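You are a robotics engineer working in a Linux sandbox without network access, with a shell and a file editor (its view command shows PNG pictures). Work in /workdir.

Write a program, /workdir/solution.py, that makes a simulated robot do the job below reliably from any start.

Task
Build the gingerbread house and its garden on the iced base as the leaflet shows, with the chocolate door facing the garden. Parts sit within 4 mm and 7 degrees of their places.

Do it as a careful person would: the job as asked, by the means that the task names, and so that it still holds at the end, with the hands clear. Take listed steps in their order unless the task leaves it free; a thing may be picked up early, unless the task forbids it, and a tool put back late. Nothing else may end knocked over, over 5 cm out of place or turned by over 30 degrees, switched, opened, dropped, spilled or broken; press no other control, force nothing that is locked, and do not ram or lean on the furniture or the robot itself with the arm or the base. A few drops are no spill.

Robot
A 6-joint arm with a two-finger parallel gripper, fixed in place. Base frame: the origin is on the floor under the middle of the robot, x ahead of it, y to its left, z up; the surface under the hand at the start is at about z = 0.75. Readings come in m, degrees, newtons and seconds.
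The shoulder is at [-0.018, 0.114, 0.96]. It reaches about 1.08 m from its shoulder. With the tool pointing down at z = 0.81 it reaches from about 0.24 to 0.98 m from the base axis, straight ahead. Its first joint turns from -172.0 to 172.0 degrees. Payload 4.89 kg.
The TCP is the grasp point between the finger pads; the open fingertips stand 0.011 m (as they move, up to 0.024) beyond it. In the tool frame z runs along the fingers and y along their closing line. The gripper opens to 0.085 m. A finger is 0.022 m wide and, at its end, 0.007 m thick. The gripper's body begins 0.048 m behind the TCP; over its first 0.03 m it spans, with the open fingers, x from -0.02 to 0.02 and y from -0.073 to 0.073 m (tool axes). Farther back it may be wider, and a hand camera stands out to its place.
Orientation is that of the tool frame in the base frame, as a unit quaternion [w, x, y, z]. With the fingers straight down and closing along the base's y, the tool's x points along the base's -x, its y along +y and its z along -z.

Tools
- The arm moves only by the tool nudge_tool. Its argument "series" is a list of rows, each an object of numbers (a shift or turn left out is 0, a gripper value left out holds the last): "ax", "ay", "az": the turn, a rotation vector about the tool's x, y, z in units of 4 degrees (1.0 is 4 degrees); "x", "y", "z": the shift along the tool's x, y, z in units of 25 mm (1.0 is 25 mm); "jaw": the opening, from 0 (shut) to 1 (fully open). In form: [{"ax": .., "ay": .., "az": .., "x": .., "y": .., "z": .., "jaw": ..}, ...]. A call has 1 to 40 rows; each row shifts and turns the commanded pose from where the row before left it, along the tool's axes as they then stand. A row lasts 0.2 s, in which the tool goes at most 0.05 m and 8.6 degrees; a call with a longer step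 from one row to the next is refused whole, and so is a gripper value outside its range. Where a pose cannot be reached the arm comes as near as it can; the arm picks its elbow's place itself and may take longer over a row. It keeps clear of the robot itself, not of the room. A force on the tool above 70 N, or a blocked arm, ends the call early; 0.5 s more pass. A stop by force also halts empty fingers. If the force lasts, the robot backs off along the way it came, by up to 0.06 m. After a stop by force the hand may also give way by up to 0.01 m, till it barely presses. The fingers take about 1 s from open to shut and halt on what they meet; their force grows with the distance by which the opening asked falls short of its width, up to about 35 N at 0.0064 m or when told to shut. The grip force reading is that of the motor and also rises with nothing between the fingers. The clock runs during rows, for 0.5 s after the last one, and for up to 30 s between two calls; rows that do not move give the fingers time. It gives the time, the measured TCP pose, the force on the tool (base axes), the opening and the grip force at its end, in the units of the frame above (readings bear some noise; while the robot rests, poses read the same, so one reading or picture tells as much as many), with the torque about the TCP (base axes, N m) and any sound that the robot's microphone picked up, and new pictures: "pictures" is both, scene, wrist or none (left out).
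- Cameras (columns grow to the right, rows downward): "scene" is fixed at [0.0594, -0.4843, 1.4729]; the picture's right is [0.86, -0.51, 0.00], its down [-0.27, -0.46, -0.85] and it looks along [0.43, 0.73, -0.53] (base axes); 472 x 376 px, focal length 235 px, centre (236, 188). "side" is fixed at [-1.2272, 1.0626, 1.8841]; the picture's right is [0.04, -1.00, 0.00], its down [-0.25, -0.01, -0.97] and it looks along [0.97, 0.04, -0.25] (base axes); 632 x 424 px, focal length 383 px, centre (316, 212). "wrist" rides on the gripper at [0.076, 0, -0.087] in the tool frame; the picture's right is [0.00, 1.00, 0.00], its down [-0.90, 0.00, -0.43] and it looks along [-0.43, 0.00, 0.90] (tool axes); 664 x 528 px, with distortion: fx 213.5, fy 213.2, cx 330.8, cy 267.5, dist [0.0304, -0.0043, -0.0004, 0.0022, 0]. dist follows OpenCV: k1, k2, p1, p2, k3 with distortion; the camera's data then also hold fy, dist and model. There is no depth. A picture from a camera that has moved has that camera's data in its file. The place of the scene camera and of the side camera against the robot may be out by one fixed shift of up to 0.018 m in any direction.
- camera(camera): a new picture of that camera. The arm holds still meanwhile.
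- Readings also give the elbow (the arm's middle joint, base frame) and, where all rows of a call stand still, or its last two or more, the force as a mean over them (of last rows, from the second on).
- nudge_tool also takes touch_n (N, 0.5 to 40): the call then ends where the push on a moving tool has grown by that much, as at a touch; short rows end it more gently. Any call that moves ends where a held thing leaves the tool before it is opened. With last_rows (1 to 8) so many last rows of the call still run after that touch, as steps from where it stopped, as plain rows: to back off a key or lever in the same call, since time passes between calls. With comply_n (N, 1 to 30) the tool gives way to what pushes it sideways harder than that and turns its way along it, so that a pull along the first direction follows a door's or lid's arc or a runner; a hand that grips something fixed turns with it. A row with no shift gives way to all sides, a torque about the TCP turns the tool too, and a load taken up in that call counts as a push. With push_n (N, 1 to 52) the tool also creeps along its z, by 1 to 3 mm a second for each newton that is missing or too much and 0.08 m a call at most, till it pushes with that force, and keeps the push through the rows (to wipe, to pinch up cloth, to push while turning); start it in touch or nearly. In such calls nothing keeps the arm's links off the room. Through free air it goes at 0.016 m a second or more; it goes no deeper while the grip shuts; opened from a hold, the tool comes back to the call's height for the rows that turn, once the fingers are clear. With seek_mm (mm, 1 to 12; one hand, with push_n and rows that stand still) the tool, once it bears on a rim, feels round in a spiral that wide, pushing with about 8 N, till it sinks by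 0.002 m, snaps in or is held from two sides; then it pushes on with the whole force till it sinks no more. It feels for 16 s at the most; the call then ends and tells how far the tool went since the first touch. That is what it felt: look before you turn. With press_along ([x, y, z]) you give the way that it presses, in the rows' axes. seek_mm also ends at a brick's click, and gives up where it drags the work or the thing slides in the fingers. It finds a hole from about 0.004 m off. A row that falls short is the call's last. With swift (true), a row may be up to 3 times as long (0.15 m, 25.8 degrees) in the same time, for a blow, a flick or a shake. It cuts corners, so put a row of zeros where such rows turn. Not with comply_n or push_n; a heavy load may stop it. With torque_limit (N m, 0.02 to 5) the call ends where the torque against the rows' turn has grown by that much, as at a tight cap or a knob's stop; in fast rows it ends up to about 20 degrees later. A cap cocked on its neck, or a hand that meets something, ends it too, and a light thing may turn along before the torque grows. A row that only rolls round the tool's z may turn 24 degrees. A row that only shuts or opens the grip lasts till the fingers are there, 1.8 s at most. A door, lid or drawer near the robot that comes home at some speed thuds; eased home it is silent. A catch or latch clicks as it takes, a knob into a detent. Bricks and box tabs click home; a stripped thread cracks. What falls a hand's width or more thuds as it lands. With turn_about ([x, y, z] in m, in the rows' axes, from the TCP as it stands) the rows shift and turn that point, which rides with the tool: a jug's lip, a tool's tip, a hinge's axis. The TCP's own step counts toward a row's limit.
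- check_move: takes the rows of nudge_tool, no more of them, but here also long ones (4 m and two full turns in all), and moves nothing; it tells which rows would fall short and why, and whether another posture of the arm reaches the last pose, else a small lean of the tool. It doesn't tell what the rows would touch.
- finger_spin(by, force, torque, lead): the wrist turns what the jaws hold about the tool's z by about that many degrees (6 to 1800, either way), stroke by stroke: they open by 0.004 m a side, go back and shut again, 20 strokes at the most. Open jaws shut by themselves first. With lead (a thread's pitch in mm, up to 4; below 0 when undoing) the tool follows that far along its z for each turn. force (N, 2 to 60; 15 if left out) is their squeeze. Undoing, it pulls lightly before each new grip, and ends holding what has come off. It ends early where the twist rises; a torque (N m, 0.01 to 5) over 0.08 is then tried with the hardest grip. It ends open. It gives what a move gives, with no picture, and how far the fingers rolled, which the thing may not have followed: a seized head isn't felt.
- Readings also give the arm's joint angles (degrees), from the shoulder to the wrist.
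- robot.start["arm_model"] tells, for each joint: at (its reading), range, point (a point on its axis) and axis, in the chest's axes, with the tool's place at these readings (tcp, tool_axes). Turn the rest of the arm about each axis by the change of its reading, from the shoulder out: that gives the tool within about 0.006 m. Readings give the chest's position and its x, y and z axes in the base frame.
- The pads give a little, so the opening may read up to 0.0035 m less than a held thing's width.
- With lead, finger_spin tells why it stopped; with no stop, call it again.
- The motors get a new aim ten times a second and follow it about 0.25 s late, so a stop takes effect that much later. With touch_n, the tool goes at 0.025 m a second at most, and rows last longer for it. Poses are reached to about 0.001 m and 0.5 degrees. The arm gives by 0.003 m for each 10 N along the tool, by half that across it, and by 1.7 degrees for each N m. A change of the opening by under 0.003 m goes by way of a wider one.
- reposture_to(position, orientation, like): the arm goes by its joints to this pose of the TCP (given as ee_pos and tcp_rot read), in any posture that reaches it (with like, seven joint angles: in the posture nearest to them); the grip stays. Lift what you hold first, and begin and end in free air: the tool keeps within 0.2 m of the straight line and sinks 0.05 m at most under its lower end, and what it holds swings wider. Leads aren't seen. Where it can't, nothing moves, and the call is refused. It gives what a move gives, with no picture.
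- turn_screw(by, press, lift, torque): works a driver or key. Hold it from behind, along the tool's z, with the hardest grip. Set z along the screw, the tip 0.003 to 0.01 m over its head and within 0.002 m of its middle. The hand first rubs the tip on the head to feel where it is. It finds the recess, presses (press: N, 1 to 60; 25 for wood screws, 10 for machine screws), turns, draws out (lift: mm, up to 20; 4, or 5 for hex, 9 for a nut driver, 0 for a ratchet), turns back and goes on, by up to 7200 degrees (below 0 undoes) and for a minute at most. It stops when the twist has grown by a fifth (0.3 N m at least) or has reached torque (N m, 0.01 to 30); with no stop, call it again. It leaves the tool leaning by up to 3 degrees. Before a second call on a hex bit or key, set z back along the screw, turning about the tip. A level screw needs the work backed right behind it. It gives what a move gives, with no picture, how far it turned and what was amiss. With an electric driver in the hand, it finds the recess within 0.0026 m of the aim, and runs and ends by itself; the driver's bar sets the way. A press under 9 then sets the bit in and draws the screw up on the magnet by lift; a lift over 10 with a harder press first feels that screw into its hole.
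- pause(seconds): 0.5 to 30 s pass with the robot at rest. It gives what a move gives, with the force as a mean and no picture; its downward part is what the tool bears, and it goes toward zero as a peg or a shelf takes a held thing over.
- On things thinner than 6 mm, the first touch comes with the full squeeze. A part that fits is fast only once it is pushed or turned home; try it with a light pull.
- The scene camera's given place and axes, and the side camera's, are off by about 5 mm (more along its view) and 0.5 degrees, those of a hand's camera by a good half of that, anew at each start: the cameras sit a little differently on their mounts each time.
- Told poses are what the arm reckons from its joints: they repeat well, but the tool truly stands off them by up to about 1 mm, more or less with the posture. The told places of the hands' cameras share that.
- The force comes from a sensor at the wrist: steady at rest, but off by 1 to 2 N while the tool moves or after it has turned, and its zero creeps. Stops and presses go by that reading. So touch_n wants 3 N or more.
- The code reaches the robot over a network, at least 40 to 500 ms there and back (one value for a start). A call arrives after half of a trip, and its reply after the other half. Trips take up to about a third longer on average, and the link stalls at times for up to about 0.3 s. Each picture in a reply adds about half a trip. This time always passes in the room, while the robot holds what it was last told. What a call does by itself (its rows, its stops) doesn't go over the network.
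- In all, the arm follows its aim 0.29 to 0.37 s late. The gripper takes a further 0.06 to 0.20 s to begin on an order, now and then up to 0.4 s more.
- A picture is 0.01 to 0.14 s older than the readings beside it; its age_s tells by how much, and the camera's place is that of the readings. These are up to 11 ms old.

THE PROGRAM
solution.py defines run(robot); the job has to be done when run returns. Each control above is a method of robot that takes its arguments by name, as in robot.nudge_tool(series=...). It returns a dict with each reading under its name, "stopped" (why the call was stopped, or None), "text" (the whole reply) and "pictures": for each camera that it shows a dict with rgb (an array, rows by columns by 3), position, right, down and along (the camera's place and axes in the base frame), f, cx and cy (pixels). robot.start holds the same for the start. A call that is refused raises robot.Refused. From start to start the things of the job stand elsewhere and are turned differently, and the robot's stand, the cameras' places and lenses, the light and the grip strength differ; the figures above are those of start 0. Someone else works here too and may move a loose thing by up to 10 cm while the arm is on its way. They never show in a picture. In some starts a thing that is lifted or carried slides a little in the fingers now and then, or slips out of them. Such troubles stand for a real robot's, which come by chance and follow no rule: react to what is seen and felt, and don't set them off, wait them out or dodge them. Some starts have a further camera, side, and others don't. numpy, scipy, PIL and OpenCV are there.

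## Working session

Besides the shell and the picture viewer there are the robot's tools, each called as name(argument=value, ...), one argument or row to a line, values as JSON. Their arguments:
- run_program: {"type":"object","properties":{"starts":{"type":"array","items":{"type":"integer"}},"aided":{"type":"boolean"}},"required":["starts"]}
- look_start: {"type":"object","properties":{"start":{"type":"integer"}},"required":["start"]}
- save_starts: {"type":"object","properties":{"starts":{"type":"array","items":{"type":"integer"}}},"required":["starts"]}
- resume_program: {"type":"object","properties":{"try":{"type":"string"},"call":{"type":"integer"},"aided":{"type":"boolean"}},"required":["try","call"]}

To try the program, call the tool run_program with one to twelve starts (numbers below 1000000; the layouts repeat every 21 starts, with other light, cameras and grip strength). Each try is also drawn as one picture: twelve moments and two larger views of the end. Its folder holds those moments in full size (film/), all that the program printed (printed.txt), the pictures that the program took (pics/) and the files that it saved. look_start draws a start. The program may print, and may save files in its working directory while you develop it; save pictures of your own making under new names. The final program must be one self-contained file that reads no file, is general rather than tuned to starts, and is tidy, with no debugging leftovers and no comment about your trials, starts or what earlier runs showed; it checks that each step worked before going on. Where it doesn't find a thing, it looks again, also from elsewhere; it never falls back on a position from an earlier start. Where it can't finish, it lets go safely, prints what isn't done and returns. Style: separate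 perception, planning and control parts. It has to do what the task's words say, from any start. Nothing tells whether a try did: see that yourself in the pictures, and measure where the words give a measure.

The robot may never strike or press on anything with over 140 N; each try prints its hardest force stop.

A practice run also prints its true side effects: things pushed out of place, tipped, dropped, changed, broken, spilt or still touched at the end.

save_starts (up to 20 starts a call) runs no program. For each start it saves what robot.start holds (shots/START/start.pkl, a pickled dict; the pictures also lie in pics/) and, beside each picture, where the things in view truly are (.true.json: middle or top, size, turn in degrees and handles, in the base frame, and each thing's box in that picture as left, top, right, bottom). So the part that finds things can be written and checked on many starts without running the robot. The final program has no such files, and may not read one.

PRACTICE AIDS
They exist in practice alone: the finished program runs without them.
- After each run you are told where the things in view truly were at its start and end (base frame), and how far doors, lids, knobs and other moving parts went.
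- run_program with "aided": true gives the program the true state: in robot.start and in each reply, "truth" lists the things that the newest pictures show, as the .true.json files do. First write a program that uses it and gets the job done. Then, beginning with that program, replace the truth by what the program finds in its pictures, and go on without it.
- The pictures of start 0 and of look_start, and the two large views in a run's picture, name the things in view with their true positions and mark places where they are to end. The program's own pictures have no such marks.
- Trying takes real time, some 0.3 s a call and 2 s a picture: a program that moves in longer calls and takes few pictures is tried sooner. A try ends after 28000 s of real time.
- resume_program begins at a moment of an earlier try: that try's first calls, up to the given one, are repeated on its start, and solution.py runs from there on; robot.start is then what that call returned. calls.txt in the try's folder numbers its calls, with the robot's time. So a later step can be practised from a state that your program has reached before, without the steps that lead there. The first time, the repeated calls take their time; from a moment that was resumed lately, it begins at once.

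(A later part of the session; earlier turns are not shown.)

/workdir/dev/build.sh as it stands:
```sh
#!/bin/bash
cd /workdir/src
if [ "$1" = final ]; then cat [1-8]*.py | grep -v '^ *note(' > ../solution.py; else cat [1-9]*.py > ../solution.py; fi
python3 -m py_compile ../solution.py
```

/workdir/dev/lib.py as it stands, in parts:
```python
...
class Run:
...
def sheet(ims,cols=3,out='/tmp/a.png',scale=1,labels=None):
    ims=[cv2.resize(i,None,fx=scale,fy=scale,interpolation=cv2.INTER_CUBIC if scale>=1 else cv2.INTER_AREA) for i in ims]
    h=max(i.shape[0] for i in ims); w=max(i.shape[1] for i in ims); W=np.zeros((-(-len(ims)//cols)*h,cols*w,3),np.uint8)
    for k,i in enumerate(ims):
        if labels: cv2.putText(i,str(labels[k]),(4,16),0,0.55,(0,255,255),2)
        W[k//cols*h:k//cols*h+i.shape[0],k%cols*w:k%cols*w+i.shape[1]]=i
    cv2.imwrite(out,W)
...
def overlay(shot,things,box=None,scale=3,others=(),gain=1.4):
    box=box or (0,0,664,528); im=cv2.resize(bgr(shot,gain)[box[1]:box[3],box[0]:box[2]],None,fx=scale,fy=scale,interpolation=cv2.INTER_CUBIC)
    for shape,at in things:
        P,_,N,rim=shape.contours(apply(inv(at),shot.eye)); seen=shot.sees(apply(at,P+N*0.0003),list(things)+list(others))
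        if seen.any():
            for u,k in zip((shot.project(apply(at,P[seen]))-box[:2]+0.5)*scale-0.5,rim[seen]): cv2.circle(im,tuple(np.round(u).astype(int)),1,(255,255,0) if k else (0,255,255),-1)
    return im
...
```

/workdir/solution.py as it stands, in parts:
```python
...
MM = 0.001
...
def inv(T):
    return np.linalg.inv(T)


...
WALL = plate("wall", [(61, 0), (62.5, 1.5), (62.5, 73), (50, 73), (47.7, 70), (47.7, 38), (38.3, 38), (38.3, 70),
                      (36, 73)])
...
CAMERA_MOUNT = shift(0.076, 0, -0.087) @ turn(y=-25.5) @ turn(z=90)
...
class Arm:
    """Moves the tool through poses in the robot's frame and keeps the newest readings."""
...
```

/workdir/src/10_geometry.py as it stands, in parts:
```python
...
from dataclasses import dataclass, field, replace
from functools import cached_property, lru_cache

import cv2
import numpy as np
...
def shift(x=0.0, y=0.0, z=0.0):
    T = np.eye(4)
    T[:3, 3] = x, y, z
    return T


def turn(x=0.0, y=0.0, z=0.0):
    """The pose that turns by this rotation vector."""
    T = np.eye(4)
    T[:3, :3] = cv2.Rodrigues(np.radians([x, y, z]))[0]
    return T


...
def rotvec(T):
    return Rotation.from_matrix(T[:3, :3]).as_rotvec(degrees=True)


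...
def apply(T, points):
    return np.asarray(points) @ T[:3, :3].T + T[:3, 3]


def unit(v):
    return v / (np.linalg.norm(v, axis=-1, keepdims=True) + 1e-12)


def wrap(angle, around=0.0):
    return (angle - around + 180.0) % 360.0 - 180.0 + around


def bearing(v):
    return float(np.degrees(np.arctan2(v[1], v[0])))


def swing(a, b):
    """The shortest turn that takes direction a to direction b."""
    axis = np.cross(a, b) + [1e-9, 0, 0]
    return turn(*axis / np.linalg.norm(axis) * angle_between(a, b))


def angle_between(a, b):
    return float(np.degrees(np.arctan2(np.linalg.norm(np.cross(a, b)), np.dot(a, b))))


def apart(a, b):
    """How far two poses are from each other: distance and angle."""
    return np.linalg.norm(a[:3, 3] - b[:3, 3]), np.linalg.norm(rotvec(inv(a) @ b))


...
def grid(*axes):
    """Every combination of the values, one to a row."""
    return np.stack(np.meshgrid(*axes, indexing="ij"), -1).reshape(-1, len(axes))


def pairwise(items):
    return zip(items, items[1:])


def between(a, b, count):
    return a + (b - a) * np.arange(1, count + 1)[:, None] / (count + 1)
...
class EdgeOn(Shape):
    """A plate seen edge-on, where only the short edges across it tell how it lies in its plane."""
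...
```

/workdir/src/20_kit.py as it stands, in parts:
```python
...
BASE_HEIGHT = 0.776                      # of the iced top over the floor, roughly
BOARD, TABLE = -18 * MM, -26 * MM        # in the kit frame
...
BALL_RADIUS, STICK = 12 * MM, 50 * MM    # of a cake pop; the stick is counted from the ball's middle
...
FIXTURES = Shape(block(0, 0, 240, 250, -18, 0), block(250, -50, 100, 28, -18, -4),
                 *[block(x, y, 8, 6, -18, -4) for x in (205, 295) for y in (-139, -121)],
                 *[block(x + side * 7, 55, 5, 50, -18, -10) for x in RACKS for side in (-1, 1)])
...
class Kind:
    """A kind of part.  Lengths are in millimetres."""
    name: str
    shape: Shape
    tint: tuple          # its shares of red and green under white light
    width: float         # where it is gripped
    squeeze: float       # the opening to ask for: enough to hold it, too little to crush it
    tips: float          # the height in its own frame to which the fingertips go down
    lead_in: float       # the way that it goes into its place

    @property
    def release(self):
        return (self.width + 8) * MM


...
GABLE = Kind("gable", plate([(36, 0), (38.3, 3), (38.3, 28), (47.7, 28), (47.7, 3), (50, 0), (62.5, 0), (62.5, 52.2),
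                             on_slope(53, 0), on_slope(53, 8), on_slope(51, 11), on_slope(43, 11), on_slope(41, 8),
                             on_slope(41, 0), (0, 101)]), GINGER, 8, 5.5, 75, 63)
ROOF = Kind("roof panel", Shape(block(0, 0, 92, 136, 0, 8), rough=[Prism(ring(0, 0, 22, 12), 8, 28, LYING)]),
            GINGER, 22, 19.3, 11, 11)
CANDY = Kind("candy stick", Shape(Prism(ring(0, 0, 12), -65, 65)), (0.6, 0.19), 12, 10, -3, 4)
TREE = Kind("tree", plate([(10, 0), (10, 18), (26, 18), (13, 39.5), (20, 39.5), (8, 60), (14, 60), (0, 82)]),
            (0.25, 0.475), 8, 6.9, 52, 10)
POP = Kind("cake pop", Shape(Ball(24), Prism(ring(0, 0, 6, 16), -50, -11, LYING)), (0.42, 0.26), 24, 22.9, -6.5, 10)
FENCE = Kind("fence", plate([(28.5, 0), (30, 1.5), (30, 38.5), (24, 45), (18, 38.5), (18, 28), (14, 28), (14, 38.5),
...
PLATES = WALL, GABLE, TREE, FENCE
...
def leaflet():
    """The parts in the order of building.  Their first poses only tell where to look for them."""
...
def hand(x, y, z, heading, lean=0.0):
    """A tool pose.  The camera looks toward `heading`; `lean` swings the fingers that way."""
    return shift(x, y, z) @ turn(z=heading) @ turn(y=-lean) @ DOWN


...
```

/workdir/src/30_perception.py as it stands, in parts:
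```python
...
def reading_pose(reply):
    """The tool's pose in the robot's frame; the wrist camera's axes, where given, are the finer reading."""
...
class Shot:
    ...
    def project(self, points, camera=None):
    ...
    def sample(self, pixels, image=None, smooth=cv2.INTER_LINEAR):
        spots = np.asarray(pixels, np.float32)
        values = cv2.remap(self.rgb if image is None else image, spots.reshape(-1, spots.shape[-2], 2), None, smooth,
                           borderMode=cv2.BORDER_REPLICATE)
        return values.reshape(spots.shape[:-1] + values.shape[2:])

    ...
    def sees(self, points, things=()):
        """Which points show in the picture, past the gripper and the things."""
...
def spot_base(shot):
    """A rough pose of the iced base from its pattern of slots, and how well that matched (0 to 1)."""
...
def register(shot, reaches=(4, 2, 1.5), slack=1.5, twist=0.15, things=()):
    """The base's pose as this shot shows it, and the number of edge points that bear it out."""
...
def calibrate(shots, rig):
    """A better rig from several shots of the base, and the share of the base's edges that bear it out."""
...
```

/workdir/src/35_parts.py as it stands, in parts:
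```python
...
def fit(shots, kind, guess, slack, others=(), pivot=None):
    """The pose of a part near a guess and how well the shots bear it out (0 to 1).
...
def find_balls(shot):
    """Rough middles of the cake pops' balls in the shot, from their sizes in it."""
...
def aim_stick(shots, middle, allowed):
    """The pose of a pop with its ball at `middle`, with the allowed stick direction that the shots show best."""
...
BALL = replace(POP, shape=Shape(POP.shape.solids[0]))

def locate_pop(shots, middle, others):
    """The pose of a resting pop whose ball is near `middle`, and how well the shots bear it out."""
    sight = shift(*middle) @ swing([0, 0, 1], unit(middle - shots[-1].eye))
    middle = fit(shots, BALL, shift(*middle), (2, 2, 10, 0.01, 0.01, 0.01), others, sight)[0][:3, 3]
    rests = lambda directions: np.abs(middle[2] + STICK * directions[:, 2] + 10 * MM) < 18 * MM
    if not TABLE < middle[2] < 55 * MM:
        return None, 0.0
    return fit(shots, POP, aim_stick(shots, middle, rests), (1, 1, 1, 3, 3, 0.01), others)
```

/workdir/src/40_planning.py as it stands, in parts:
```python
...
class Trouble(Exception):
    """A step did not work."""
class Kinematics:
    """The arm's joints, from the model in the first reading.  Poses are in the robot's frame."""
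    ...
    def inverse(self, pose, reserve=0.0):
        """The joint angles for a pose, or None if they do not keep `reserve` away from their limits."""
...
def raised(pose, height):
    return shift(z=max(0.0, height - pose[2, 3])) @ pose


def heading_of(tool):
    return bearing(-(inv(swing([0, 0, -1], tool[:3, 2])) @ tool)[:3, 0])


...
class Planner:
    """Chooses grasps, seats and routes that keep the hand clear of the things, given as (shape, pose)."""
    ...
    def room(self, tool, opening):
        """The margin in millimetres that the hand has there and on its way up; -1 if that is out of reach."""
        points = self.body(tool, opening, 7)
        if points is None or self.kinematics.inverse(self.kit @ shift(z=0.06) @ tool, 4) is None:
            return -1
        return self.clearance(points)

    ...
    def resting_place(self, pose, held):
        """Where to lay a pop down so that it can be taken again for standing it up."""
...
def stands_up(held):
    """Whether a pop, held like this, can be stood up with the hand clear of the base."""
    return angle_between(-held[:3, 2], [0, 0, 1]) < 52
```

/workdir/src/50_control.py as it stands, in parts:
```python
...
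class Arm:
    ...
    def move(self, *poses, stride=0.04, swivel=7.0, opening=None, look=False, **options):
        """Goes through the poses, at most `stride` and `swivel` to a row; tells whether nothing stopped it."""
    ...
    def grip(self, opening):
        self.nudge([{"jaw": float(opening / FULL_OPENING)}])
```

```bash
cd /workdir/src; python3 - <<'E'
p='/workdir/src/35_parts.py'; s=open(p).read()
s=s[:s.index('def locate_pop')]+'''def locate_pop(shots, middle, others):
    """The pose of a resting pop whose ball is near `middle`, and how well the shots bear it out."""
    sight = shift(*middle) @ swing([0, 0, 1], unit(middle - shots[0].eye))
    middle = fit(shots, BALL, shift(*middle), (3, 3, 10, 0.01, 0.01, 0.01), others, sight)[0][:3, 3]
    if not TABLE < middle[2] < 55 * MM:
        return None, 0.0
    if middle[2] > 22 * MM:
        allowed = lambda ways: ways[:, 2] < -0.96
    else:
        allowed = lambda ways: (middle[2] + STICK * ways[:, 2] > TABLE) & (ways[:, 2] < 0.35)
    return fit(shots, POP, aim_stick(shots, middle, allowed), (1, 1, 1, 3, 3, 0.01), others)


def door_darkness(shot, pose, others):
    """How much darker than its surroundings a gable's -y face is where a door would be (0 to 1)."""
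    def brightness(xs):
        points = apply(pose, grid(xs, [-4.5], np.arange(12, 31, 3)) * MM)
        points = points[shot.sees(points, others)]
        return np.median(shot.sample(shot.project(points)).sum(1)) if len(points) > 8 else np.nan

    return np.nan_to_num(1 - brightness(np.arange(-8, 9, 2)) / brightness([-32, -29, -26, -23, 23, 26, 29, 32]))


def gauge(shot, kind, held, others):
    """The pose of the held part in the tool frame, and how well the shot bears it out."""
    seen = replace(kind, shape=EdgeOn(*kind.shape.solids)) if kind in PLATES else kind
    pads = shot.tool @ shift(z=12 * MM)
    slack = np.array(kind.slide, float)
    kept, slid = (fit([shot], seen, shot.tool @ held, scale * slack, others, pads) for scale in (0.1, 1.0))
    note("   gauge", six(inv(shot.tool) @ kept[0] @ inv(held)), round(kept[1], 2), six(inv(shot.tool) @ slid[0] @ inv(held)), round(slid[1], 2))
    pose, support = slid if slid[1] > kept[1] + 0.12 else kept
    return inv(shot.tool) @ pose, support
'''
open(p,'w').write(s)
p='/workdir/src/20_kit.py'; s=open(p).read()
s=s.replace('''    lead_in: float       # the way that it goes into its place
''','''    lead_in: float       # the way that it goes into its place
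    stray: tuple = (4, 2, 0.5, 0.3, 0.3, 1.5)    # how it may be off where it rests: shifts and turns in its own axes
    slide: tuple = (4, 0.05, 4, 0.05, 5, 0.05)   # how it may move in the fingers, in the tool's axes
''')
s=s.replace("GINGER, 22, 19.3, 11, 11)","GINGER, 22, 19.3, 11, 11, (4, 4, 0.7, 0.3, 0.3, 3), (3, 0.5, 3, 2, 5, 5))")
s=s.replace("12, 10, -3, 4)","12, 10, -2.5, 4,\n             (4, 4, 0.7, 0.3, 0.01, 3), (6, 0.2, 3, 0.01, 5, 0.5))")
s=s.replace("24, 22.9, -6.5, 10)","24, 22.9, -6.5, 10,\n           slide=(4, 1, 4, 8, 12, 8))")
open(p,'w').write(s)
E
cat > 60_job.py <<'E'


# ============================================================================================= job

HOVER = shift(z=45 * MM)
NUDGES = [(0, 0), (0, 0), (0.7, 0), (-0.7, 0), (0, 0.7), (0, -0.7), (1.4, 0), (-1.4, 0)]


class Job:
    def __init__(self, robot):
        self.arm, self.parts = Arm(robot), leaflet()
        self.carried, self.held = None, None     # the part in the hand, and its pose in the tool frame

    def things(self, *but):
        return [(FIXTURES, np.eye(4))] + [(part.kind.shape, part.pose) for part in self.parts
                                          if part.pose is not None and part not in (self.carried, *but)]

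    def planner(self, *but):
        return Planner(self.arm.kinematics, self.arm.rig.kit, self.things(*but))

    def travel(self, goal, opening=None):
        """Goes over everything to the goal and takes a picture there."""
        load = apply(self.held, self.carried.kind.shape.skin) if self.carried else np.zeros((0, 3))
        width = round(max(self.arm.opening, opening or 0), 3)
        route = self.planner().route(self.arm.pose, goal, width, load)
        if not self.arm.move(*route, stride=0.03 if self.carried else 0.04, opening=opening, look=True):
            raise Trouble("the arm was stopped on its way")
        return self.arm.shot()

    # ------------------------------------------------------------------------------------- survey

    def find_base(self):
        """Finds the iced base and calibrates the camera on it."""
        arm = self.arm
        sweep = [hand(*apply(turn(z=way), [reach, 0, BASE_HEIGHT + 0.3]), way, 15)
                 for reach in (0.48, 0.38) for way in (25, -15, 60)]
        for view in [None, *sweep]:
            if view is not None:
                arm.move(inv(arm.rig.kit) @ view, look=True)
            base, score = spot_base(arm.shot())
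            note("spot", score)
            if score < 0.65:
                continue
            arm.rig.kit = arm.rig.kit @ base
            arm.move(raised(hand(0, 0.02, 0, 90, -15), arm.pose[2, 3]), hand(0, 0.02, 0.2, 90, -15), look=True)
            base, score = spot_base(arm.shot())
            note("spot", score)
            if score < 0.75:
                continue
            arm.rig.kit = arm.rig.kit @ base
            shots = []
            for close in (hand(0.05, -0.01, 0.11, 0, -10), hand(0, 0.04, 0.08, 90, -20), hand(0, -0.02, 0.12, 90, 20),
                          hand(-0.05, -0.01, 0.11, 180, -10)):
                arm.move(close, look=True)
                shots.append(arm.shot())
            rig, share = calibrate(shots, arm.rig)
            note("calibrate", six(rig.kit), six(inv(CAMERA_MOUNT) @ rig.mount), rig.gain, share)
            if share > 0.7:
                arm.rig = rig
                return
            arm.move(hand(0, 0, 0.3, 90))
        raise Trouble("the iced base was not found")

    def find_pops(self):
        """Looks over the board for the pops whose places are unknown."""
        pops = [part for part in self.parts if part.kind is POP]
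        for x, y in ((0.2, -0.11), (0.17, 0.08), (0.02, -0.15), (-0.22, -0.11), (-0.22, 0.08), (0.32, -0.13)):
            missing = [part for part in pops if part.pose is None]
            if not missing:
                return
            shot = self.travel(hand(x, y, 0.14, 90))
            for middle in find_balls(shot):
                known = [part.pose[:3, 3] for part in pops if part.pose is not None]
                if missing and -0.05 < middle[2] < 0.07 and all(np.linalg.norm(middle - p) > 0.03 for p in known):
                    pose, support = self.view_pop(middle, [shot], missing[0])
                    if support > 0.5:
                        missing.pop(0).pose = pose

    def view_pop(self, middle, shots, part):
        """Looks at a ball closely from two sides."""
        x, y = np.clip(middle[:2], [-0.4, -0.26], [0.33, 0.14])
        shots = shots + [self.travel(hand(x + side * 0.045, y + 0.04, 0.09, 90, -10)) for side in (-1, 1)]
        pose, support = locate_pop(shots, middle, self.things(part))
        note("pop", middle * 1000, None if pose is None else (pose[:3, 3] * 1000, -pose[:3, 2]), support)
        return pose, support

    def find_door(self):
        """Tells the door gable from the plain one, so that it goes to the garden's side with its door outward."""
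        gables = [part for part in self.parts if part.kind is GABLE]
        for back in (0.0, 0.03):
            for gable, half in [(gable, half) for half in (180, 0) for gable in gables]:
                pose = gable.pose @ turn(z=half)
                front = min((0, 180), key=lambda way: abs(wrap(bearing(pose[:3, 0]) + way - 90)))
                view = pose @ shift(y=-0.07) @ turn(z=front) @ hand(-0.035 - back, 0, 0.135, 0, 35)
                darkness = door_darkness(self.travel(view), pose, self.things(gable))
                note("door", darkness)
                if darkness > 0.3:
                    gable.pose = pose
                    if gable is not gables[0]:
                        gables[0].pose, gables[1].pose = gables[1].pose, gables[0].pose
                    gables[0].seats = gables[0].seats[:1]
                    return
        raise Trouble("the door was not found")

    # ------------------------------------------------------------------------------------ one part

    def approach(self, part):
        """Hovers over the part till it is seen right under the hand; gives the grasp."""
        kind = part.kind
        for _ in range(4):
            plan = self.planner(part).grasp(kind, part.pose)
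            if plan is None:
                raise Trouble("there is no room to grip it")
            grasp, opening = plan
            shot = self.travel(HOVER @ grasp, opening)
            if kind is POP:
                pose, support = fit([shot], POP, part.pose, (1.5, 1.5, 0.4, 2, 2, 0.01), self.things(part))
            else:
                pose, support = fit([shot], kind, part.pose, kind.stray, self.things(part))
            note("fit", kind.name, six(pose), six(inv(part.pose) @ pose), support, "opening", opening)
            if support < 0.55:
                raise Trouble("it is not there")
            distance, angle = apart(pose, part.pose)
            grasp, part.pose = pose @ inv(part.pose) @ grasp, pose
            if distance < 4 * MM and angle < 6:
                return grasp
        raise Trouble("it does not keep still")

    def pick(self, part):
        arm, kind = self.arm, part.kind
        grasp = self.approach(part)
        arm.move(shift(z=38 * MM) @ grasp)
        if not arm.move(grasp, stride=0.005, touch_n=4) and apart(arm.pose, grasp)[0] > 3 * MM:
            arm.move(HOVER @ grasp, stride=0.015)
            raise Trouble("the fingers met something")
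        arm.grip(kind.squeeze * MM)
        arm.lost = False
        self.carried, self.held = part, inv(arm.pose) @ part.pose
        self.held[1, 3] = (inv(grasp) @ part.pose)[1, 3]
        arm.move(shift(z=15 * MM) @ grasp, stride=0.005, look=True)
        held, support = gauge(arm.shot(), kind, self.held, self.things())

    def place(self, part):
        arm, kind = self.arm, part.kind
        seat = self.planner().seat(kind, part.seats, self.held)
        above = shift(z=(kind.lead_in + 5) * MM)
        self.travel(shift(z=15 * MM) @ seat @ above @ inv(self.held))
        for x, y in NUDGES:
            arm.move(seat @ above @ inv(self.held), stride=0.01, look=True)
            shot = arm.shot()
            base, count = register(shot, things=[*self.things()[1:], (kind.shape, shot.tool @ self.held)])
            shot.tool = inv(base) @ shot.told
            held, support = gauge(shot, kind, self.held, self.things())
            if kind not in PLATES or apart(held, self.held)[0] > 1.5 * MM:
                self.held = held
            note("   register", six(base), count)
            aim = base @ seat @ shift(x * MM, y * MM)
            arm.move(aim @ shift(z=(kind.lead_in + 2) * MM) @ inv(self.held), stride=0.003)
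            arm.move(aim @ inv(self.held), stride=0.0015 if kind.lead_in < 20 else 0.003, touch_n=4, look=True)
            shot = arm.shot()
            held, support = gauge(shot, kind, self.held, self.things())
            error = inv(base @ seat) @ shot.tool @ (self.held if kind in PLATES else held)
            note("   seated", six(error))
            if error[2, 3] < 2.5 * MM:
                break
        else:
            raise Trouble("it does not go into its place")
        part.pose = seat
        self.let_go()
        shot = arm.shot()
        pose, support = fit([shot], kind, seat, (2, 2, 2, 2, 2, 2), self.things(part))
        note("   inspect", six(inv(seat) @ pose), support)
        part.seated = True

    def let_go(self):
        kind, self.carried = self.carried.kind, None
        self.arm.grip(kind.release)
        self.arm.move(self.arm.pose @ shift(z=-0.045), stride=0.012, look=True)

    def turn_pop(self, part):
        place = self.planner().resting_place(self.arm.pose @ self.held, self.held)
        self.travel(shift(z=0.02) @ place @ inv(self.held))
        self.arm.move(shift(z=0.5 * MM) @ place @ inv(self.held), stride=0.003, touch_n=4)
        part.pose = place
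        self.let_go()
        part.pose, _ = self.view_pop(place[:3, 3], [], part)

    def build(self):
        self.find_base()
        self.find_pops()
        for index, part in enumerate(self.parts):
            note("=====", part.kind.name)
            if index == 2:
                self.find_door()
            self.pick(part)
            if part.kind is POP and not stands_up(self.held):
                self.turn_pop(part)
                self.pick(part)
            self.place(part)
        self.travel(hand(0, -0.1, 0.17, 90, 10))


def run(robot):
    job = Job(robot)
    try:
        job.build()
    except Trouble as trouble:
        note("TROUBLE", trouble)
        print("Not done:", trouble)
E
cat > 90_debug.py <<'E'


# ---- debug wrapper
import pickle as _pk, time as _tm, traceback as _tb, sys as _sys
np.set_printoptions(precision=2, suppress=True, floatmode='fixed', sign=' ', linewidth=200)
_LOG = open("log.txt", "w")
def note(*a):
    print(*[round(float(x), 3) if isinstance(x, float) else x for x in a], file=_LOG, flush=True)
def six(T): return np.r_[T[:3, 3] * 1000, rotvec(T)]
class _Spy:
    def __init__(s, robot):
        s._r = robot; s.start = robot.start; s.Refused = robot.Refused; s.calls = []; s.n = 0; s.job = None
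    def __getattr__(s, name):
        f = getattr(s._r, name)
        def g(**k):
            o = f(**k); s.n += 1
            d = {a: b for a, b in o.items() if a != 'pictures'}
            d['pictures'] = {c: {a: b for a, b in p.items() if a != 'rgb'} for c, p in (o.get('pictures') or {}).items()}
            for c, p in d['pictures'].items(): p['sum'] = int(np.asarray(o['pictures'][c]['rgb'], np.int64).sum())
            d['call'] = name; d['args'] = k; d['n'] = s.n
            j = s.job; rig = j.arm.rig
            d['kit'] = rig.kit; d['mount'] = rig.mount; d['gain'] = rig.gain
            d['parts'] = [p.pose for p in j.parts]; d['held'] = j.held; d['carried'] = j.parts.index(j.carried) if j.carried else None
            T = inv(rig.kit) @ reading_pose(o); where = f"{T[:3,3]*1000} h{heading_of(T):.0f} l{angle_between(T[:3,2],[0,0,-1]):.0f}"
            s.calls.append(d)
            extra = [l[:110] for l in o['text'].split('\n') if l.split(':')[0] not in ('time','ee_pos','tcp_rot','wrist_force','wrist_torque','width','gripper_force','joint angles','elbow','chest position','chest axes','pictures','mean force') and not l.startswith(('joints allow','truth'))]
            if name != 'check_move':
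                note(f"  #{s.n} t{o.get('time')} {name[:1]}{len(k.get('series',[])) or ''} {where} F{o.get('wrist_force')} w{o.get('width')} g{o.get('gripper_force')}", 'PIC' if d['pictures'] else '', *[f'{a}={b}' for a, b in k.items() if a not in ('series','pictures','camera')], *extra)
            return o
        return g
_run = run
_init = Job.__init__
def _init2(self, robot):
    robot.job = self; _init(self, robot)
Job.__init__ = _init2
def run(robot):
    spy = _Spy(robot); t = _tm.time()
    try: _run(spy)
    except Exception:
        note(_tb.format_exc()); raise
    finally:
        _pk.dump(spy.calls, open('calls.pkl', 'wb')); note('real time', _tm.time() - t, 'cpu', _tm.process_time(), _sys.version)
E
cd ../dev; sed -i 's/^def six(T).*/&\ndef note(*a): print(*a)/' lib.py; ./build.sh; cat > /tmp/t.py <<'E'
from lib import *
st=pickle.load(open('/workdir/shots/0/start.pkl','rb'))
K=Kinematics(st); kit=shift(0.569,0.2225,0.776)@turn(z=-45)
r=Run(7)
for n in (2,5,7,8,35): 
    c=r.calls[n]; t=time.time(); print(K.inverse(reading_pose({k:v for k,v in c.items() if k!='pictures'})),c['joint angles'],time.time()-t)
parts=leaflet()
def things(*but): return [(FIXTURES,np.eye(4))]+[(p.kind.shape,p.pose) for p in parts if p.pose is not None and p not in but]
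parts[9].pose=shift(0.28,-0.05,0.034); parts[10].pose=shift(0.164,-0.025,-0.006)@turn(z=51)@turn(y=-79)
cur=hand(0,0,0.1,90)
for p in parts:
    t=time.time(); P=Planner(K,kit,things(p)); t1=time.time()
    g,o=P.grasp(p.kind,p.pose); t2=time.time(); held=inv(g)@p.pose
    s=P.seat(p.kind,p.seats,held); t3=time.time()
    tool=s@inv(held)
    rt=P.route(shift(z=0.015)@g,shift(z=0.015)@s@shift(z=(p.kind.lead_in+5)*MM)@inv(held),o,apply(held,p.kind.shape.skin))
    print(p.kind.name,g[:3,3]*1000,round(heading_of(g)),round(angle_between(g[:3,2],[0,0,-1])),o,P.room(g,o),'|',tool[:3,3]*1000,round(heading_of(tool)),round(angle_between(tool[:3,2],[0,0,-1])),P.room(tool,p.kind.release),[round(x[2,3]*1000) for x in rt],np.diff([t,t1,t2,t3,time.time()]))
    p.pose=s
E
python3 - < /tmp/t.py
```

```text
[   1.30   20.35  104.25  117.85   82.61   45.81] [1.3, 20.4, 0.0, 104.2, 117.8, 82.7, 45.9] 0.0031189918518066406
[  17.57   14.26  116.43  135.11   98.98 -117.83] [17.6, 14.2, 0.0, 116.5, 135.2, 99.0, -117.8] 0.004703044891357422
[ -13.69   70.34   21.71   65.64   74.87 -152.38] [-13.7, 70.1, 0.0, 22.2, 66.0, 74.9, -152.3] 0.006114006042480469
[-31.26  26.71 121.13 157.21  56.09 -73.59] [-31.2, 26.7, 0.0, 121.2, 157.4, 56.1, -73.5] 0.0053768157958984375
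[   9.45   12.57  106.06  118.63   89.92 -125.21] [9.4, 12.5, 0.0, 106.1, 118.7, 89.9, -125.2] 0.004481792449951172
wall [-180.00   55.00   61.47] 90 0 0.02 12 | [ 43.00  40.00  69.47] 90 0 12 [91, 99] [ 0.24  0.05  0.03  0.09]
wall [-225.00   55.00   61.47] 90 0 0.02 2 | [-43.00  40.00  69.47] 90 0 12 [91, 99] [ 0.17  0.02  0.02  0.08]
gable [-275.00   55.00   81.47] 90 0 0.02 12 | [-0.00 -3.00 99.47] 0 0 12 [174, 182] [ 0.14  0.02  0.02  0.11]
gable [-325.00   55.00   81.47] 90 0 0.02 12 | [-0.00 83.00 99.47] 0 0 12 [174, 182] [ 0.14  0.02  0.02  0.12]
roof panel [-195.00 -110.00   17.26] 90 0 0.034 12 | [ 58.74  40.00  99.85] 90 38 12 [166, 166, 127] [ 0.13  0.05  0.03  0.13]
roof panel [-320.00 -110.00   17.26] 90 0 0.034 12 | [-58.74  40.00  99.85] 90 38 12 [128, 128, 127] [ 0.14  0.02  0.02  0.12]
candy stick [ 250.00 -130.00   16.00] 0 0 0.024 12 | [ -0.00  40.00 131.50] 90 0 2 [147, 155] [ 0.14  0.23  0.03  0.13]
tree [ 180.00   55.00   58.47] 90 0 0.02 12 | [-86.00 -50.00  66.47] 0 0 2 [204, 204, 96] [ 0.14  0.03  0.03  0.11]
tree [ 225.00   55.00   58.47] 90 0 0.02 12 | [ 86.00 -50.00  66.47] 180 0 2 [133, 133, 96] [ 0.14  0.03  0.04  0.11]
cake pop [280.00 -50.00  51.65] 90 0 0.036000000000000004 12 | [-36.00 -58.00  57.65] 90 0 7 [152, 152, 88] [ 0.15  0.21  0.25  0.14]
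cake pop [164.00 -25.00  11.65] 51 0 0.036000000000000004 7 | [ 31.51 -41.26  43.37] 105 79 0 [251, 251, 73] [ 0.15  0.40  0.25  0.10]
fence [ 275.00   55.00   31.47] 90 0 0.02 12 | [ -62.00 -103.00   39.47] 0 0 7 [133, 133, 69] [ 0.14  0.03  0.03  0.15]
fence [ 320.00   55.00   31.47] 90 0 0.02 12 | [  62.00 -103.00   39.47] 180 0 7 [133, 133, 69] [ 0.14  0.03  0.03  0.16]
```

run_program(
  starts=[0],
  aided=true,
)

```text
start 0: the program ran to its end; ended at 107 s after 40 calls; force stops 0; side effects: house wall0 is still touched; picture: runs/010_start0/film.png
truly, at the start (base frame, m): gingerbread wall middle [0.481, 0.389, 0.794], turned -135.0 degrees; door gable middle [0.413, 0.457, 0.808], turned -135.0 degrees; roof panel middle [0.354, 0.283, 0.772], turned 135.0 degrees; biscuit tree middle [0.735, 0.134, 0.799], turned -135.0 degrees; biscuit fence middle [0.803, 0.067, 0.78], turned -135.0 degrees; cake pop middle [0.686, 0.091, 0.766], turned -84.0 degrees; gingerbread wall middle [0.449, 0.421, 0.794], turned -135.0 degrees; plain gable middle [0.378, 0.491, 0.808], turned -135.0 degrees; roof panel middle [0.265, 0.371, 0.772], turned 135.0 degrees; biscuit tree middle [0.767, 0.103, 0.799], turned -135.0 degrees; biscuit fence middle [0.834, 0.035, 0.78], turned -135.0 degrees; cake pop middle [0.732, -0.011, 0.791], turned 135.0 degrees; candy stick middle [0.654, -0.046, 0.77], turned 45.0 degrees; iced base middle [0.569, 0.223, 0.767], turned -45.0 degrees; gingerbread leaflet middle [0.763, 0.476, 0.883], turned -41.0 degrees; grey pastry board middle [0.555, 0.209, 0.761], turned -45.0 degrees
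truly, at the end (base frame, m): gingerbread wall middle [0.628, 0.221, 0.81], turned -135.0 degrees; door gable middle [0.413, 0.457, 0.808], turned -135.0 degrees; roof panel middle [0.354, 0.283, 0.772], turned 135.0 degrees; biscuit tree middle [0.735, 0.134, 0.799], turned -135.0 degrees; biscuit fence middle [0.803, 0.067, 0.78], turned -135.0 degrees; cake pop middle [0.686, 0.09, 0.766], turned -84.0 degrees; gingerbread wall middle [0.449, 0.421, 0.794], turned -135.0 degrees; plain gable middle [0.378, 0.491, 0.808], turned -135.0 degrees; roof panel middle [0.265, 0.371, 0.772], turned 135.0 degrees; biscuit tree middle [0.767, 0.103, 0.799], turned -135.0 degrees; biscuit fence middle [0.834, 0.035, 0.78], turned -135.0 degrees; cake pop middle [0.732, -0.011, 0.791], turned 135.0 degrees; candy stick middle [0.654, -0.046, 0.77], turned 45.0 degrees; iced base middle [0.569, 0.223, 0.767], turned -45.0 degrees; grey pastry board middle [0.555, 0.209, 0.761], turned -45.0 degrees; gingerbread leaflet middle [0.763, 0.476, 0.883], turned -41.0 degrees
Not done: it does not go into its place
```

```bash
cd /workdir; cat runs/010_start0/log.txt | cut -c1-230; ls runs/010_start0
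```

```text
spot 0.875
  #1 t3.7 n11 [   0.07   20.29  199.80] h90 l15 F[-1.1, -0.4, 1.3] w0.0853 g0.0 PIC
spot 0.928
  #2 t8.2 n15 [ 49.59  -9.65 109.40] h0 l10 F[0.4, 0.2, -0.3] w0.0853 g0.1 PIC
  #3 t12.6 n16 [  0.10  39.84  79.80] h90 l20 F[-0.4, -0.4, 1.4] w0.0853 g0.1 PIC
  #4 t15.3 n8 [  0.38 -20.12 120.00] h90 l20 F[-0.4, -0.3, 0.0] w0.0853 g0.1 PIC
  #5 t19.7 n16 [-49.97  -9.37 109.80] h-180 l10 F[-1.3, -1.1, 2.2] w0.0853 g0.1 PIC
calibrate [569.24 222.46 775.81   0.00   0.00 -45.08] [ 2.46  1.26  6.68  0.18 -0.05  0.12] [ 1.18  1.16  1.19] 0.998
  #6 t25.6 n16 [ 199.80 -110.30  140.09] h90 l0 F[-0.7, -0.2, 0.7] w0.0853 g0.0 PIC
  #7 t28.2 n6 [237.97  -4.60  90.09] h90 l10 F[-0.7, -0.7, 1.0] w0.0853 g0.0 PIC
  #8 t30.6 n5 [328.05  -3.91  90.49] h90 l10 F[-0.8, -0.1, 0.8] w0.0853 g0.0 PIC
pop [283.18 -44.44  27.32] (array([279.85, -49.53,  35.12]), array([ 0.07,  0.07, -0.99])) 0.806
  #9 t35.0 n8 [ 118.29   19.97   89.49] h90 l10 F[-0.7, -0.5, 1.0] w0.0853 g0.1 PIC
  #10 t37.4 n5 [ 208.37   20.95   89.99] h90 l10 F[-0.9, -0.7, 1.1] w0.0853 g0.1 PIC
pop [163.27 -19.46 -14.19] (array([163.93, -25.33,  -5.44]), array([ 0.61,  0.76, -0.21])) 0.893
===== wall
  #11 t43.4 n12 [-180.37   53.83  106.79] h90 l0 F[-0.5, -0.5, 0.4] w0.0199 g0.1 PIC
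fit wall [-180.17   55.65  -18.32   -0.13   -0.04   89.97] [ 0.65  0.17 -0.32 -0.11  0.06 -0.03] 0.914 opening 0.02
  #12 t45.8 n3 [-180.23   54.96   99.29] h90 l0 F[-0.3, -0.4, 1.0] w0.0199 g0.0 
  #13 t48.7 n10 [-180.02   55.46   60.89] h90 l0 F[0.1, -0.3, -0.1] w0.0199 g0.2  touch_n=4
  #14 t50.0 n1 [-180.02   55.46   60.89] h90 l0 F[0.0, -0.3, -0.5] w0.0071 g24.6 
  #15 t52.2 n6 [-180.23   55.24   75.29] h90 l0 F[-0.2, 0.0, -0.9] w0.0071 g24.3 PIC
   gauge [ 0.06  0.00 -0.30  0.00  0.00 -0.00] 0.75 [ 0.11  0.00 -0.64  0.00  0.19 -0.00] 0.75
  #16 t56.6 n11 [ 43.31  40.93  98.69] h90 l0 F[-0.2, 0.1, -0.9] w0.0071 g23.9 PIC
  #17 t58.6 n4 [ 42.60  40.51  84.49] h90 l0 F[0.0, -0.3, -0.9] w0.0071 g24.0 PIC
   gauge [ 0.13 -0.00 -0.27 -0.00 -0.14 -0.00] 0.62 [ 0.35 -0.00 -1.92 -0.00  1.13 -0.00] 0.88
   register [-0.22  0.10 -0.12 -0.07 -0.05 -0.01] 347
  #18 t61.1 n4 [ 42.74  40.51  79.49] h90 l1 F[-0.3, 0.1, -0.9] w0.0071 g23.8 
  #19 t63.1 n11 [ 42.53  40.01  74.69] h90 l1 F[0.0, -0.3, 0.0] w0.0071 g24.1 PIC touch_n=4 stopped in row 6: the force on the tool changed by as much as was asked; the commanded pose now lies on the ro
   gauge [-0.00 -0.00  0.00 -0.00  0.09  0.00] 0.83 [ 1.67  0.00 -1.81  0.00  0.72 -0.00] 0.94
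   seated [-0.13 -0.10  7.54 -0.21 -0.12  0.22]
  #20 t65.3 n3 [ 42.60  40.93  82.79] h90 l1 F[-0.1, 0.0, -1.1] w0.0071 g23.8 PIC
   gauge [-0.01 -0.00  0.01 -0.00  0.08  0.00] 0.75 [ 1.60 -0.00 -0.98 -0.00 -0.01  0.00] 0.75
   register [-0.32  0.21 -0.07 -0.09 -0.08  0.02] 329
  #21 t67.9 n4 [ 42.60  40.79  79.59] h90 l1 F[0.2, -0.3, -0.4] w0.0071 g24.4 
  #22 t69.8 n11 [ 42.95  40.58  76.19] h90 l1 F[-0.1, -0.2, 0.1] w0.0071 g24.2 PIC touch_n=4 stopped in row 6: the force on the tool changed by as much as was asked; the commanded pose now lies on the ro
   gauge [ 0.38 -0.00  0.08 -0.00 -0.25  0.00] 0.17 [ 1.61  0.00 -1.20  0.00 -0.50  0.00] 1.0
   seated [ 0.11  0.04  8.97  0.32  0.01 -0.30]
  #23 t72.0 n3 [ 42.53  40.72  82.19] h90 l1 F[0.0, -0.2, -0.8] w0.0071 g24.1 PIC
   gauge [ 0.00 -0.00 -0.02 -0.00  0.09  0.00] 0.62 [ 1.57 -0.00 -0.99 -0.00  0.01 -0.00] 0.75
   register [-0.49  0.21  0.16 -0.08 -0.06  0.03] 332
  #24 t74.5 n4 [ 42.38  42.70  78.79] h90 l1 F[-0.1, 0.1, -0.5] w0.0071 g24.4 
  #25 t76.1 n11 [ 42.45  42.91  77.59] h90 l1 F[-0.1, -0.4, 0.2] w0.0071 g24.2 PIC touch_n=4 stopped in row 4: the force on the tool changed by as much as was asked; the commanded pose now lies on the ro
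   gauge [ 0.08  0.00 -0.16  0.00  0.07 -0.00] 0.69 [ 0.52  0.00 -1.57  0.00  1.06  0.00] 1.0
   seated [ 1.07 -0.29 11.11 -0.17 -0.15  0.19]
  #26 t78.3 n3 [ 42.74  41.64  81.29] h90 l1 F[0.3, -0.2, -0.8] w0.0071 g23.9 PIC
   gauge [ 0.12  0.00 -0.22  0.00  0.13 -0.00] 0.75 [ 0.28  0.00 -0.66  0.00  0.34 -0.00] 1.0
   register [-0.21  0.24  0.10 -0.09 -0.05  0.03] 326
  #27 t80.5 n3 [ 42.74  41.78  78.19] h90 l1 F[0.4, -0.3, -0.6] w0.0071 g23.9 
  #28 t81.9 n10 [ 42.74  41.78  77.69] h90 l1 F[0.0, -0.1, 0.1] w0.0071 g24.2 PIC touch_n=4 stopped in row 3: the force on the tool changed by as much as was asked; the commanded pose now lies on the ro
   gauge [ 0.10 -0.00 -0.19 -0.00  0.19 -0.00] 0.75 [ 0.23 -0.00 -0.53 -0.00  0.33 -0.00] 0.88
   seated [-0.21  0.20 11.29  0.17 -0.07 -0.18]
  #29 t84.2 n3 [ 42.95  41.57  81.09] h90 l1 F[-0.2, 0.2, -1.0] w0.0071 g24.1 PIC
   gauge [ 0.07 -0.00 -0.21 -0.00  0.15 -0.00] 0.75 [ 0.23  0.00 -0.64  0.00  0.30 -0.00] 1.0
   register [-0.04  0.18  0.08 -0.10 -0.04  0.03] 327
  #30 t86.7 n4 [ 42.60  41.64  78.69] h90 l1 F[-0.2, -0.1, -0.6] w0.0071 g24.3 
  #31 t88.3 n11 [ 42.60  41.50  77.09] h90 l1 F[-0.1, 0.1, 1.0] w0.0071 g24.3 PIC touch_n=4 stopped in row 4: the force on the tool changed by as much as was asked; the commanded pose now lies on the ro
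   gauge [ 0.08 -0.00 -0.23 -0.00  0.14 -0.00] 0.75 [ 0.23 -0.00 -0.63 -0.00  0.33 -0.00] 1.0
   seated [-0.13 -0.14 10.71 -0.31 -0.31  0.32]
  #32 t90.5 n3 [ 42.81  41.57  81.09] h90 l1 F[-0.3, -0.1, -0.6] w0.0071 g24.1 PIC
   gauge [ 0.05 -0.00 -0.10 -0.00  0.01  0.00] 0.69 [ 0.13 -0.00 -0.36 -0.00 -0.01  0.00] 0.75
   register [-0.21  0.19  0.12 -0.10 -0.06  0.00] 328
  #33 t92.8 n3 [ 43.23  42.56  78.49] h90 l1 F[-0.5, 0.2, -0.5] w0.0071 g24.7 
  #34 t94.3 n11 [ 43.16  42.35  77.59] h90 l1 F[-0.2, 0.0, 0.9] w0.0071 g24.3 PIC touch_n=4 stopped in row 3: the force on the tool changed by as much as was asked; the commanded pose now lies on the ro
   gauge [ 0.07  0.00 -0.15  0.00  0.06 -0.00] 0.5 [ 0.32  0.00 -0.94  0.00  0.58 -0.00] 1.0
   seated [-0.05 -0.36 11.17  0.07  0.28 -0.15]
  #35 t96.4 n3 [ 43.73  41.50  81.79] h90 l1 F[0.3, 0.1, -0.8] w0.0071 g24.0 PIC
   gauge [ 0.09 -0.00 -0.20 -0.00  0.18 -0.00] 0.75 [ 0.23  0.00 -0.55  0.00  0.37 -0.00] 0.94
   register [-0.02  0.34 -0.01 -0.08 -0.06  0.03] 330
  #36 t99.0 n4 [ 43.16  43.34  78.59] h90 l1 F[0.1, -0.4, -0.6] w0.0071 g24.3 
  #37 t100.4 n11 [ 43.09  43.41  77.19] h90 l1 F[0.0, 0.4, 0.3] w0.0071 g24.2 PIC touch_n=4 stopped in row 3: the force on the tool changed by as much as was asked; the commanded pose now lies on the ro
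   gauge [ 0.10  0.00 -0.16  0.00  0.06 -0.00] 0.5 [ 0.71  0.00 -2.00  0.00  1.40  0.00] 1.0
   seated [ 1.55  0.08 10.88  0.21 -0.23 -0.17]
  #38 t102.7 n3 [ 42.46  42.06  81.39] h90 l1 F[0.3, 0.2, -0.8] w0.0071 g23.9 PIC
   gauge [ 0.05  0.00 -0.18  0.00  0.11 -0.00] 0.38 [ 0.25  0.00 -0.77  0.00  0.46 -0.00] 0.88
   register [-0.10  0.14  0.09 -0.08 -0.07  0.05] 327
  #39 t105.2 n4 [ 42.24  41.14  78.99] h91 l1 F[0.6, 0.3, -0.5] w0.0071 g23.5 
  #40 t106.9 n11 [ 42.74  40.79  76.39] h90 l1 F[-0.5, 0.0, -0.6] w0.0071 g23.8 PIC touch_n=4 stopped in row 5: the force on the tool changed by as much as was asked; the commanded pose now lies on the ro
   gauge [-0.05  0.00 -0.01  0.00 -0.13 -0.00] 0.25 [-0.05  0.00 -0.23  0.00 -0.52 -0.00] 1.0
   seated [-1.32 -0.51  9.97 -0.40  0.11  0.29]
TROUBLE it does not go into its place
real time 159.252 cpu 19.146 3.13.15 (main, Aug  5 2026, 12:25:43) [GCC 15.3.0]
calls.pkl
calls.txt
film
film.png
log.txt
pics
printed.txt
solution.py
```

```bash
cd /workdir/dev; cat >> lib.py <<'E'
def truth(r,n):
    out=[]
    for t in r.calls[n].get('truth',[]):
        out.append((t['name'],np.round(apply(inv(r.kit),t['centre'])*1000,1),round(wrap(t['yaw']+45)),t['tilt']))
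    return out
E
cat > /tmp/t.py <<'E'
from lib import *
r=Run(10)
for n in (11,15,17,19,22,25): print(n,[t for t in truth(r,n) if 'wall' in t[0]])
ims=[]
for n in (15,17,19):
    s=r.shot(n); held=r.calls[15]['held']
    ims.append(overlay(s,[(EdgeOn(*WALL.shape.solids),s.tool@held)],(270,60,400,400),3,gain=1.6))
    ims.append(overlay(s,[],(270,60,400,400),3,gain=1.6))
sheet(ims,6,scale=0.8)
print(six(held))
E
python3 - < /tmp/t.py
```

```text
11 [('gingerbread wall', array([-180.20,   55.10,   18.20]), -90, 0), ('gingerbread wall', array([-225.50,   55.00,   18.20]), -90, 0)]
15 [('gingerbread wall', array([-180.20,   55.10,   33.20]), -90, 0), ('gingerbread wall', array([-225.50,   55.00,   18.20]), -90, 0)]
17 [('gingerbread wall', array([ 42.50,  40.60,  42.20]), -90, 0), ('gingerbread wall', array([-225.50,   55.00,   18.20]), -90, 0)]
19 [('gingerbread wall', array([ 42.50,  40.60,  32.20]), -90, 1), ('gingerbread wall', array([-225.50,   55.00,   18.20]), -90, 0)]
22 [('gingerbread wall', array([ 42.50,  40.60,  34.20]), -90, 1), ('gingerbread wall', array([-225.50,   55.00,   18.20]), -90, 0)]
25 [('gingerbread wall', array([ 42.50,  43.40,  35.20]), -90, 1), ('gingerbread wall', array([-225.50,   55.00,   18.20]), -90, 0)]
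[  -0.25    0.00   79.20    0.05 -179.98    0.00]
```

View /tmp/a.png

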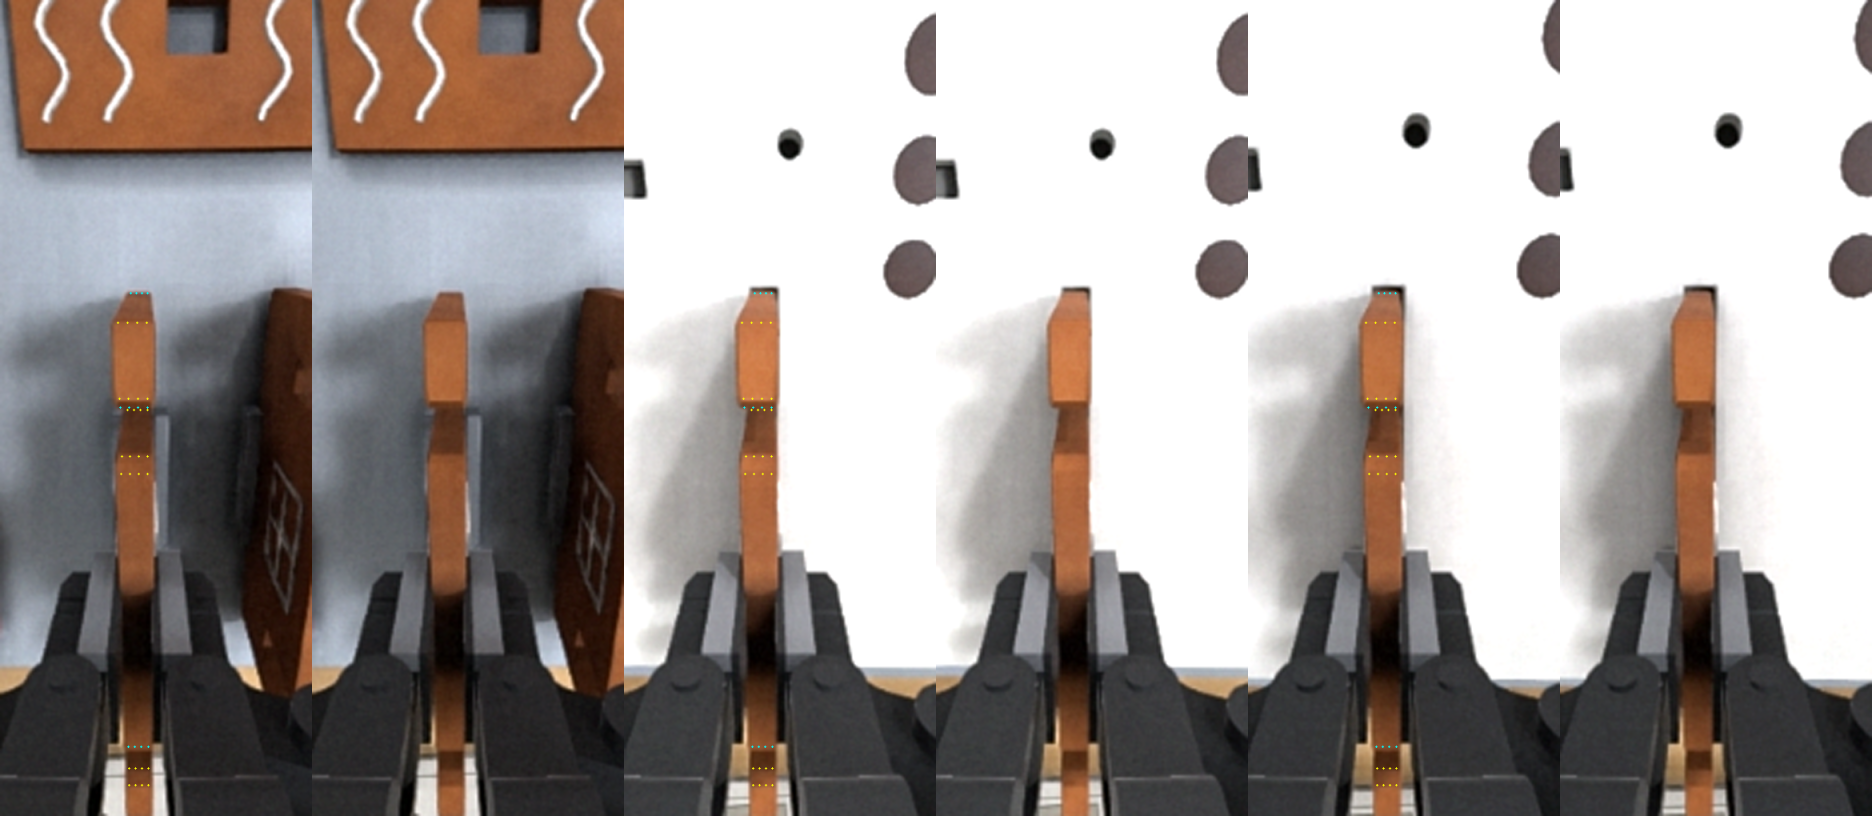

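```bash
cd /workdir/src; python3 - <<'E'
p='60_job.py'; s=open(p).read()
s=s.replace("            if kind not in PLATES or apart(held, self.held)[0] > 1.5 * MM:\n","            if kind is POP:\n")
s=s.replace("(self.held if kind in PLATES else held)","(self.held if kind is not POP else held)")
s=s.replace("        arm.grip(kind.squeeze * MM)\n","        arm.grip(kind.squeeze * MM)\n        arm.shot()\n")
open(p,'w').write(s)
p='10_geometry.py'; s=open(p).read()
s=s.replace('''def pairwise(items):
    return zip(items, items[1:])


''','').replace("lru_cache\n","lru_cache\nfrom itertools import pairwise\n",1)
open(p,'w').write(s)
E
../dev/build.sh
```

```text
(no output)
```

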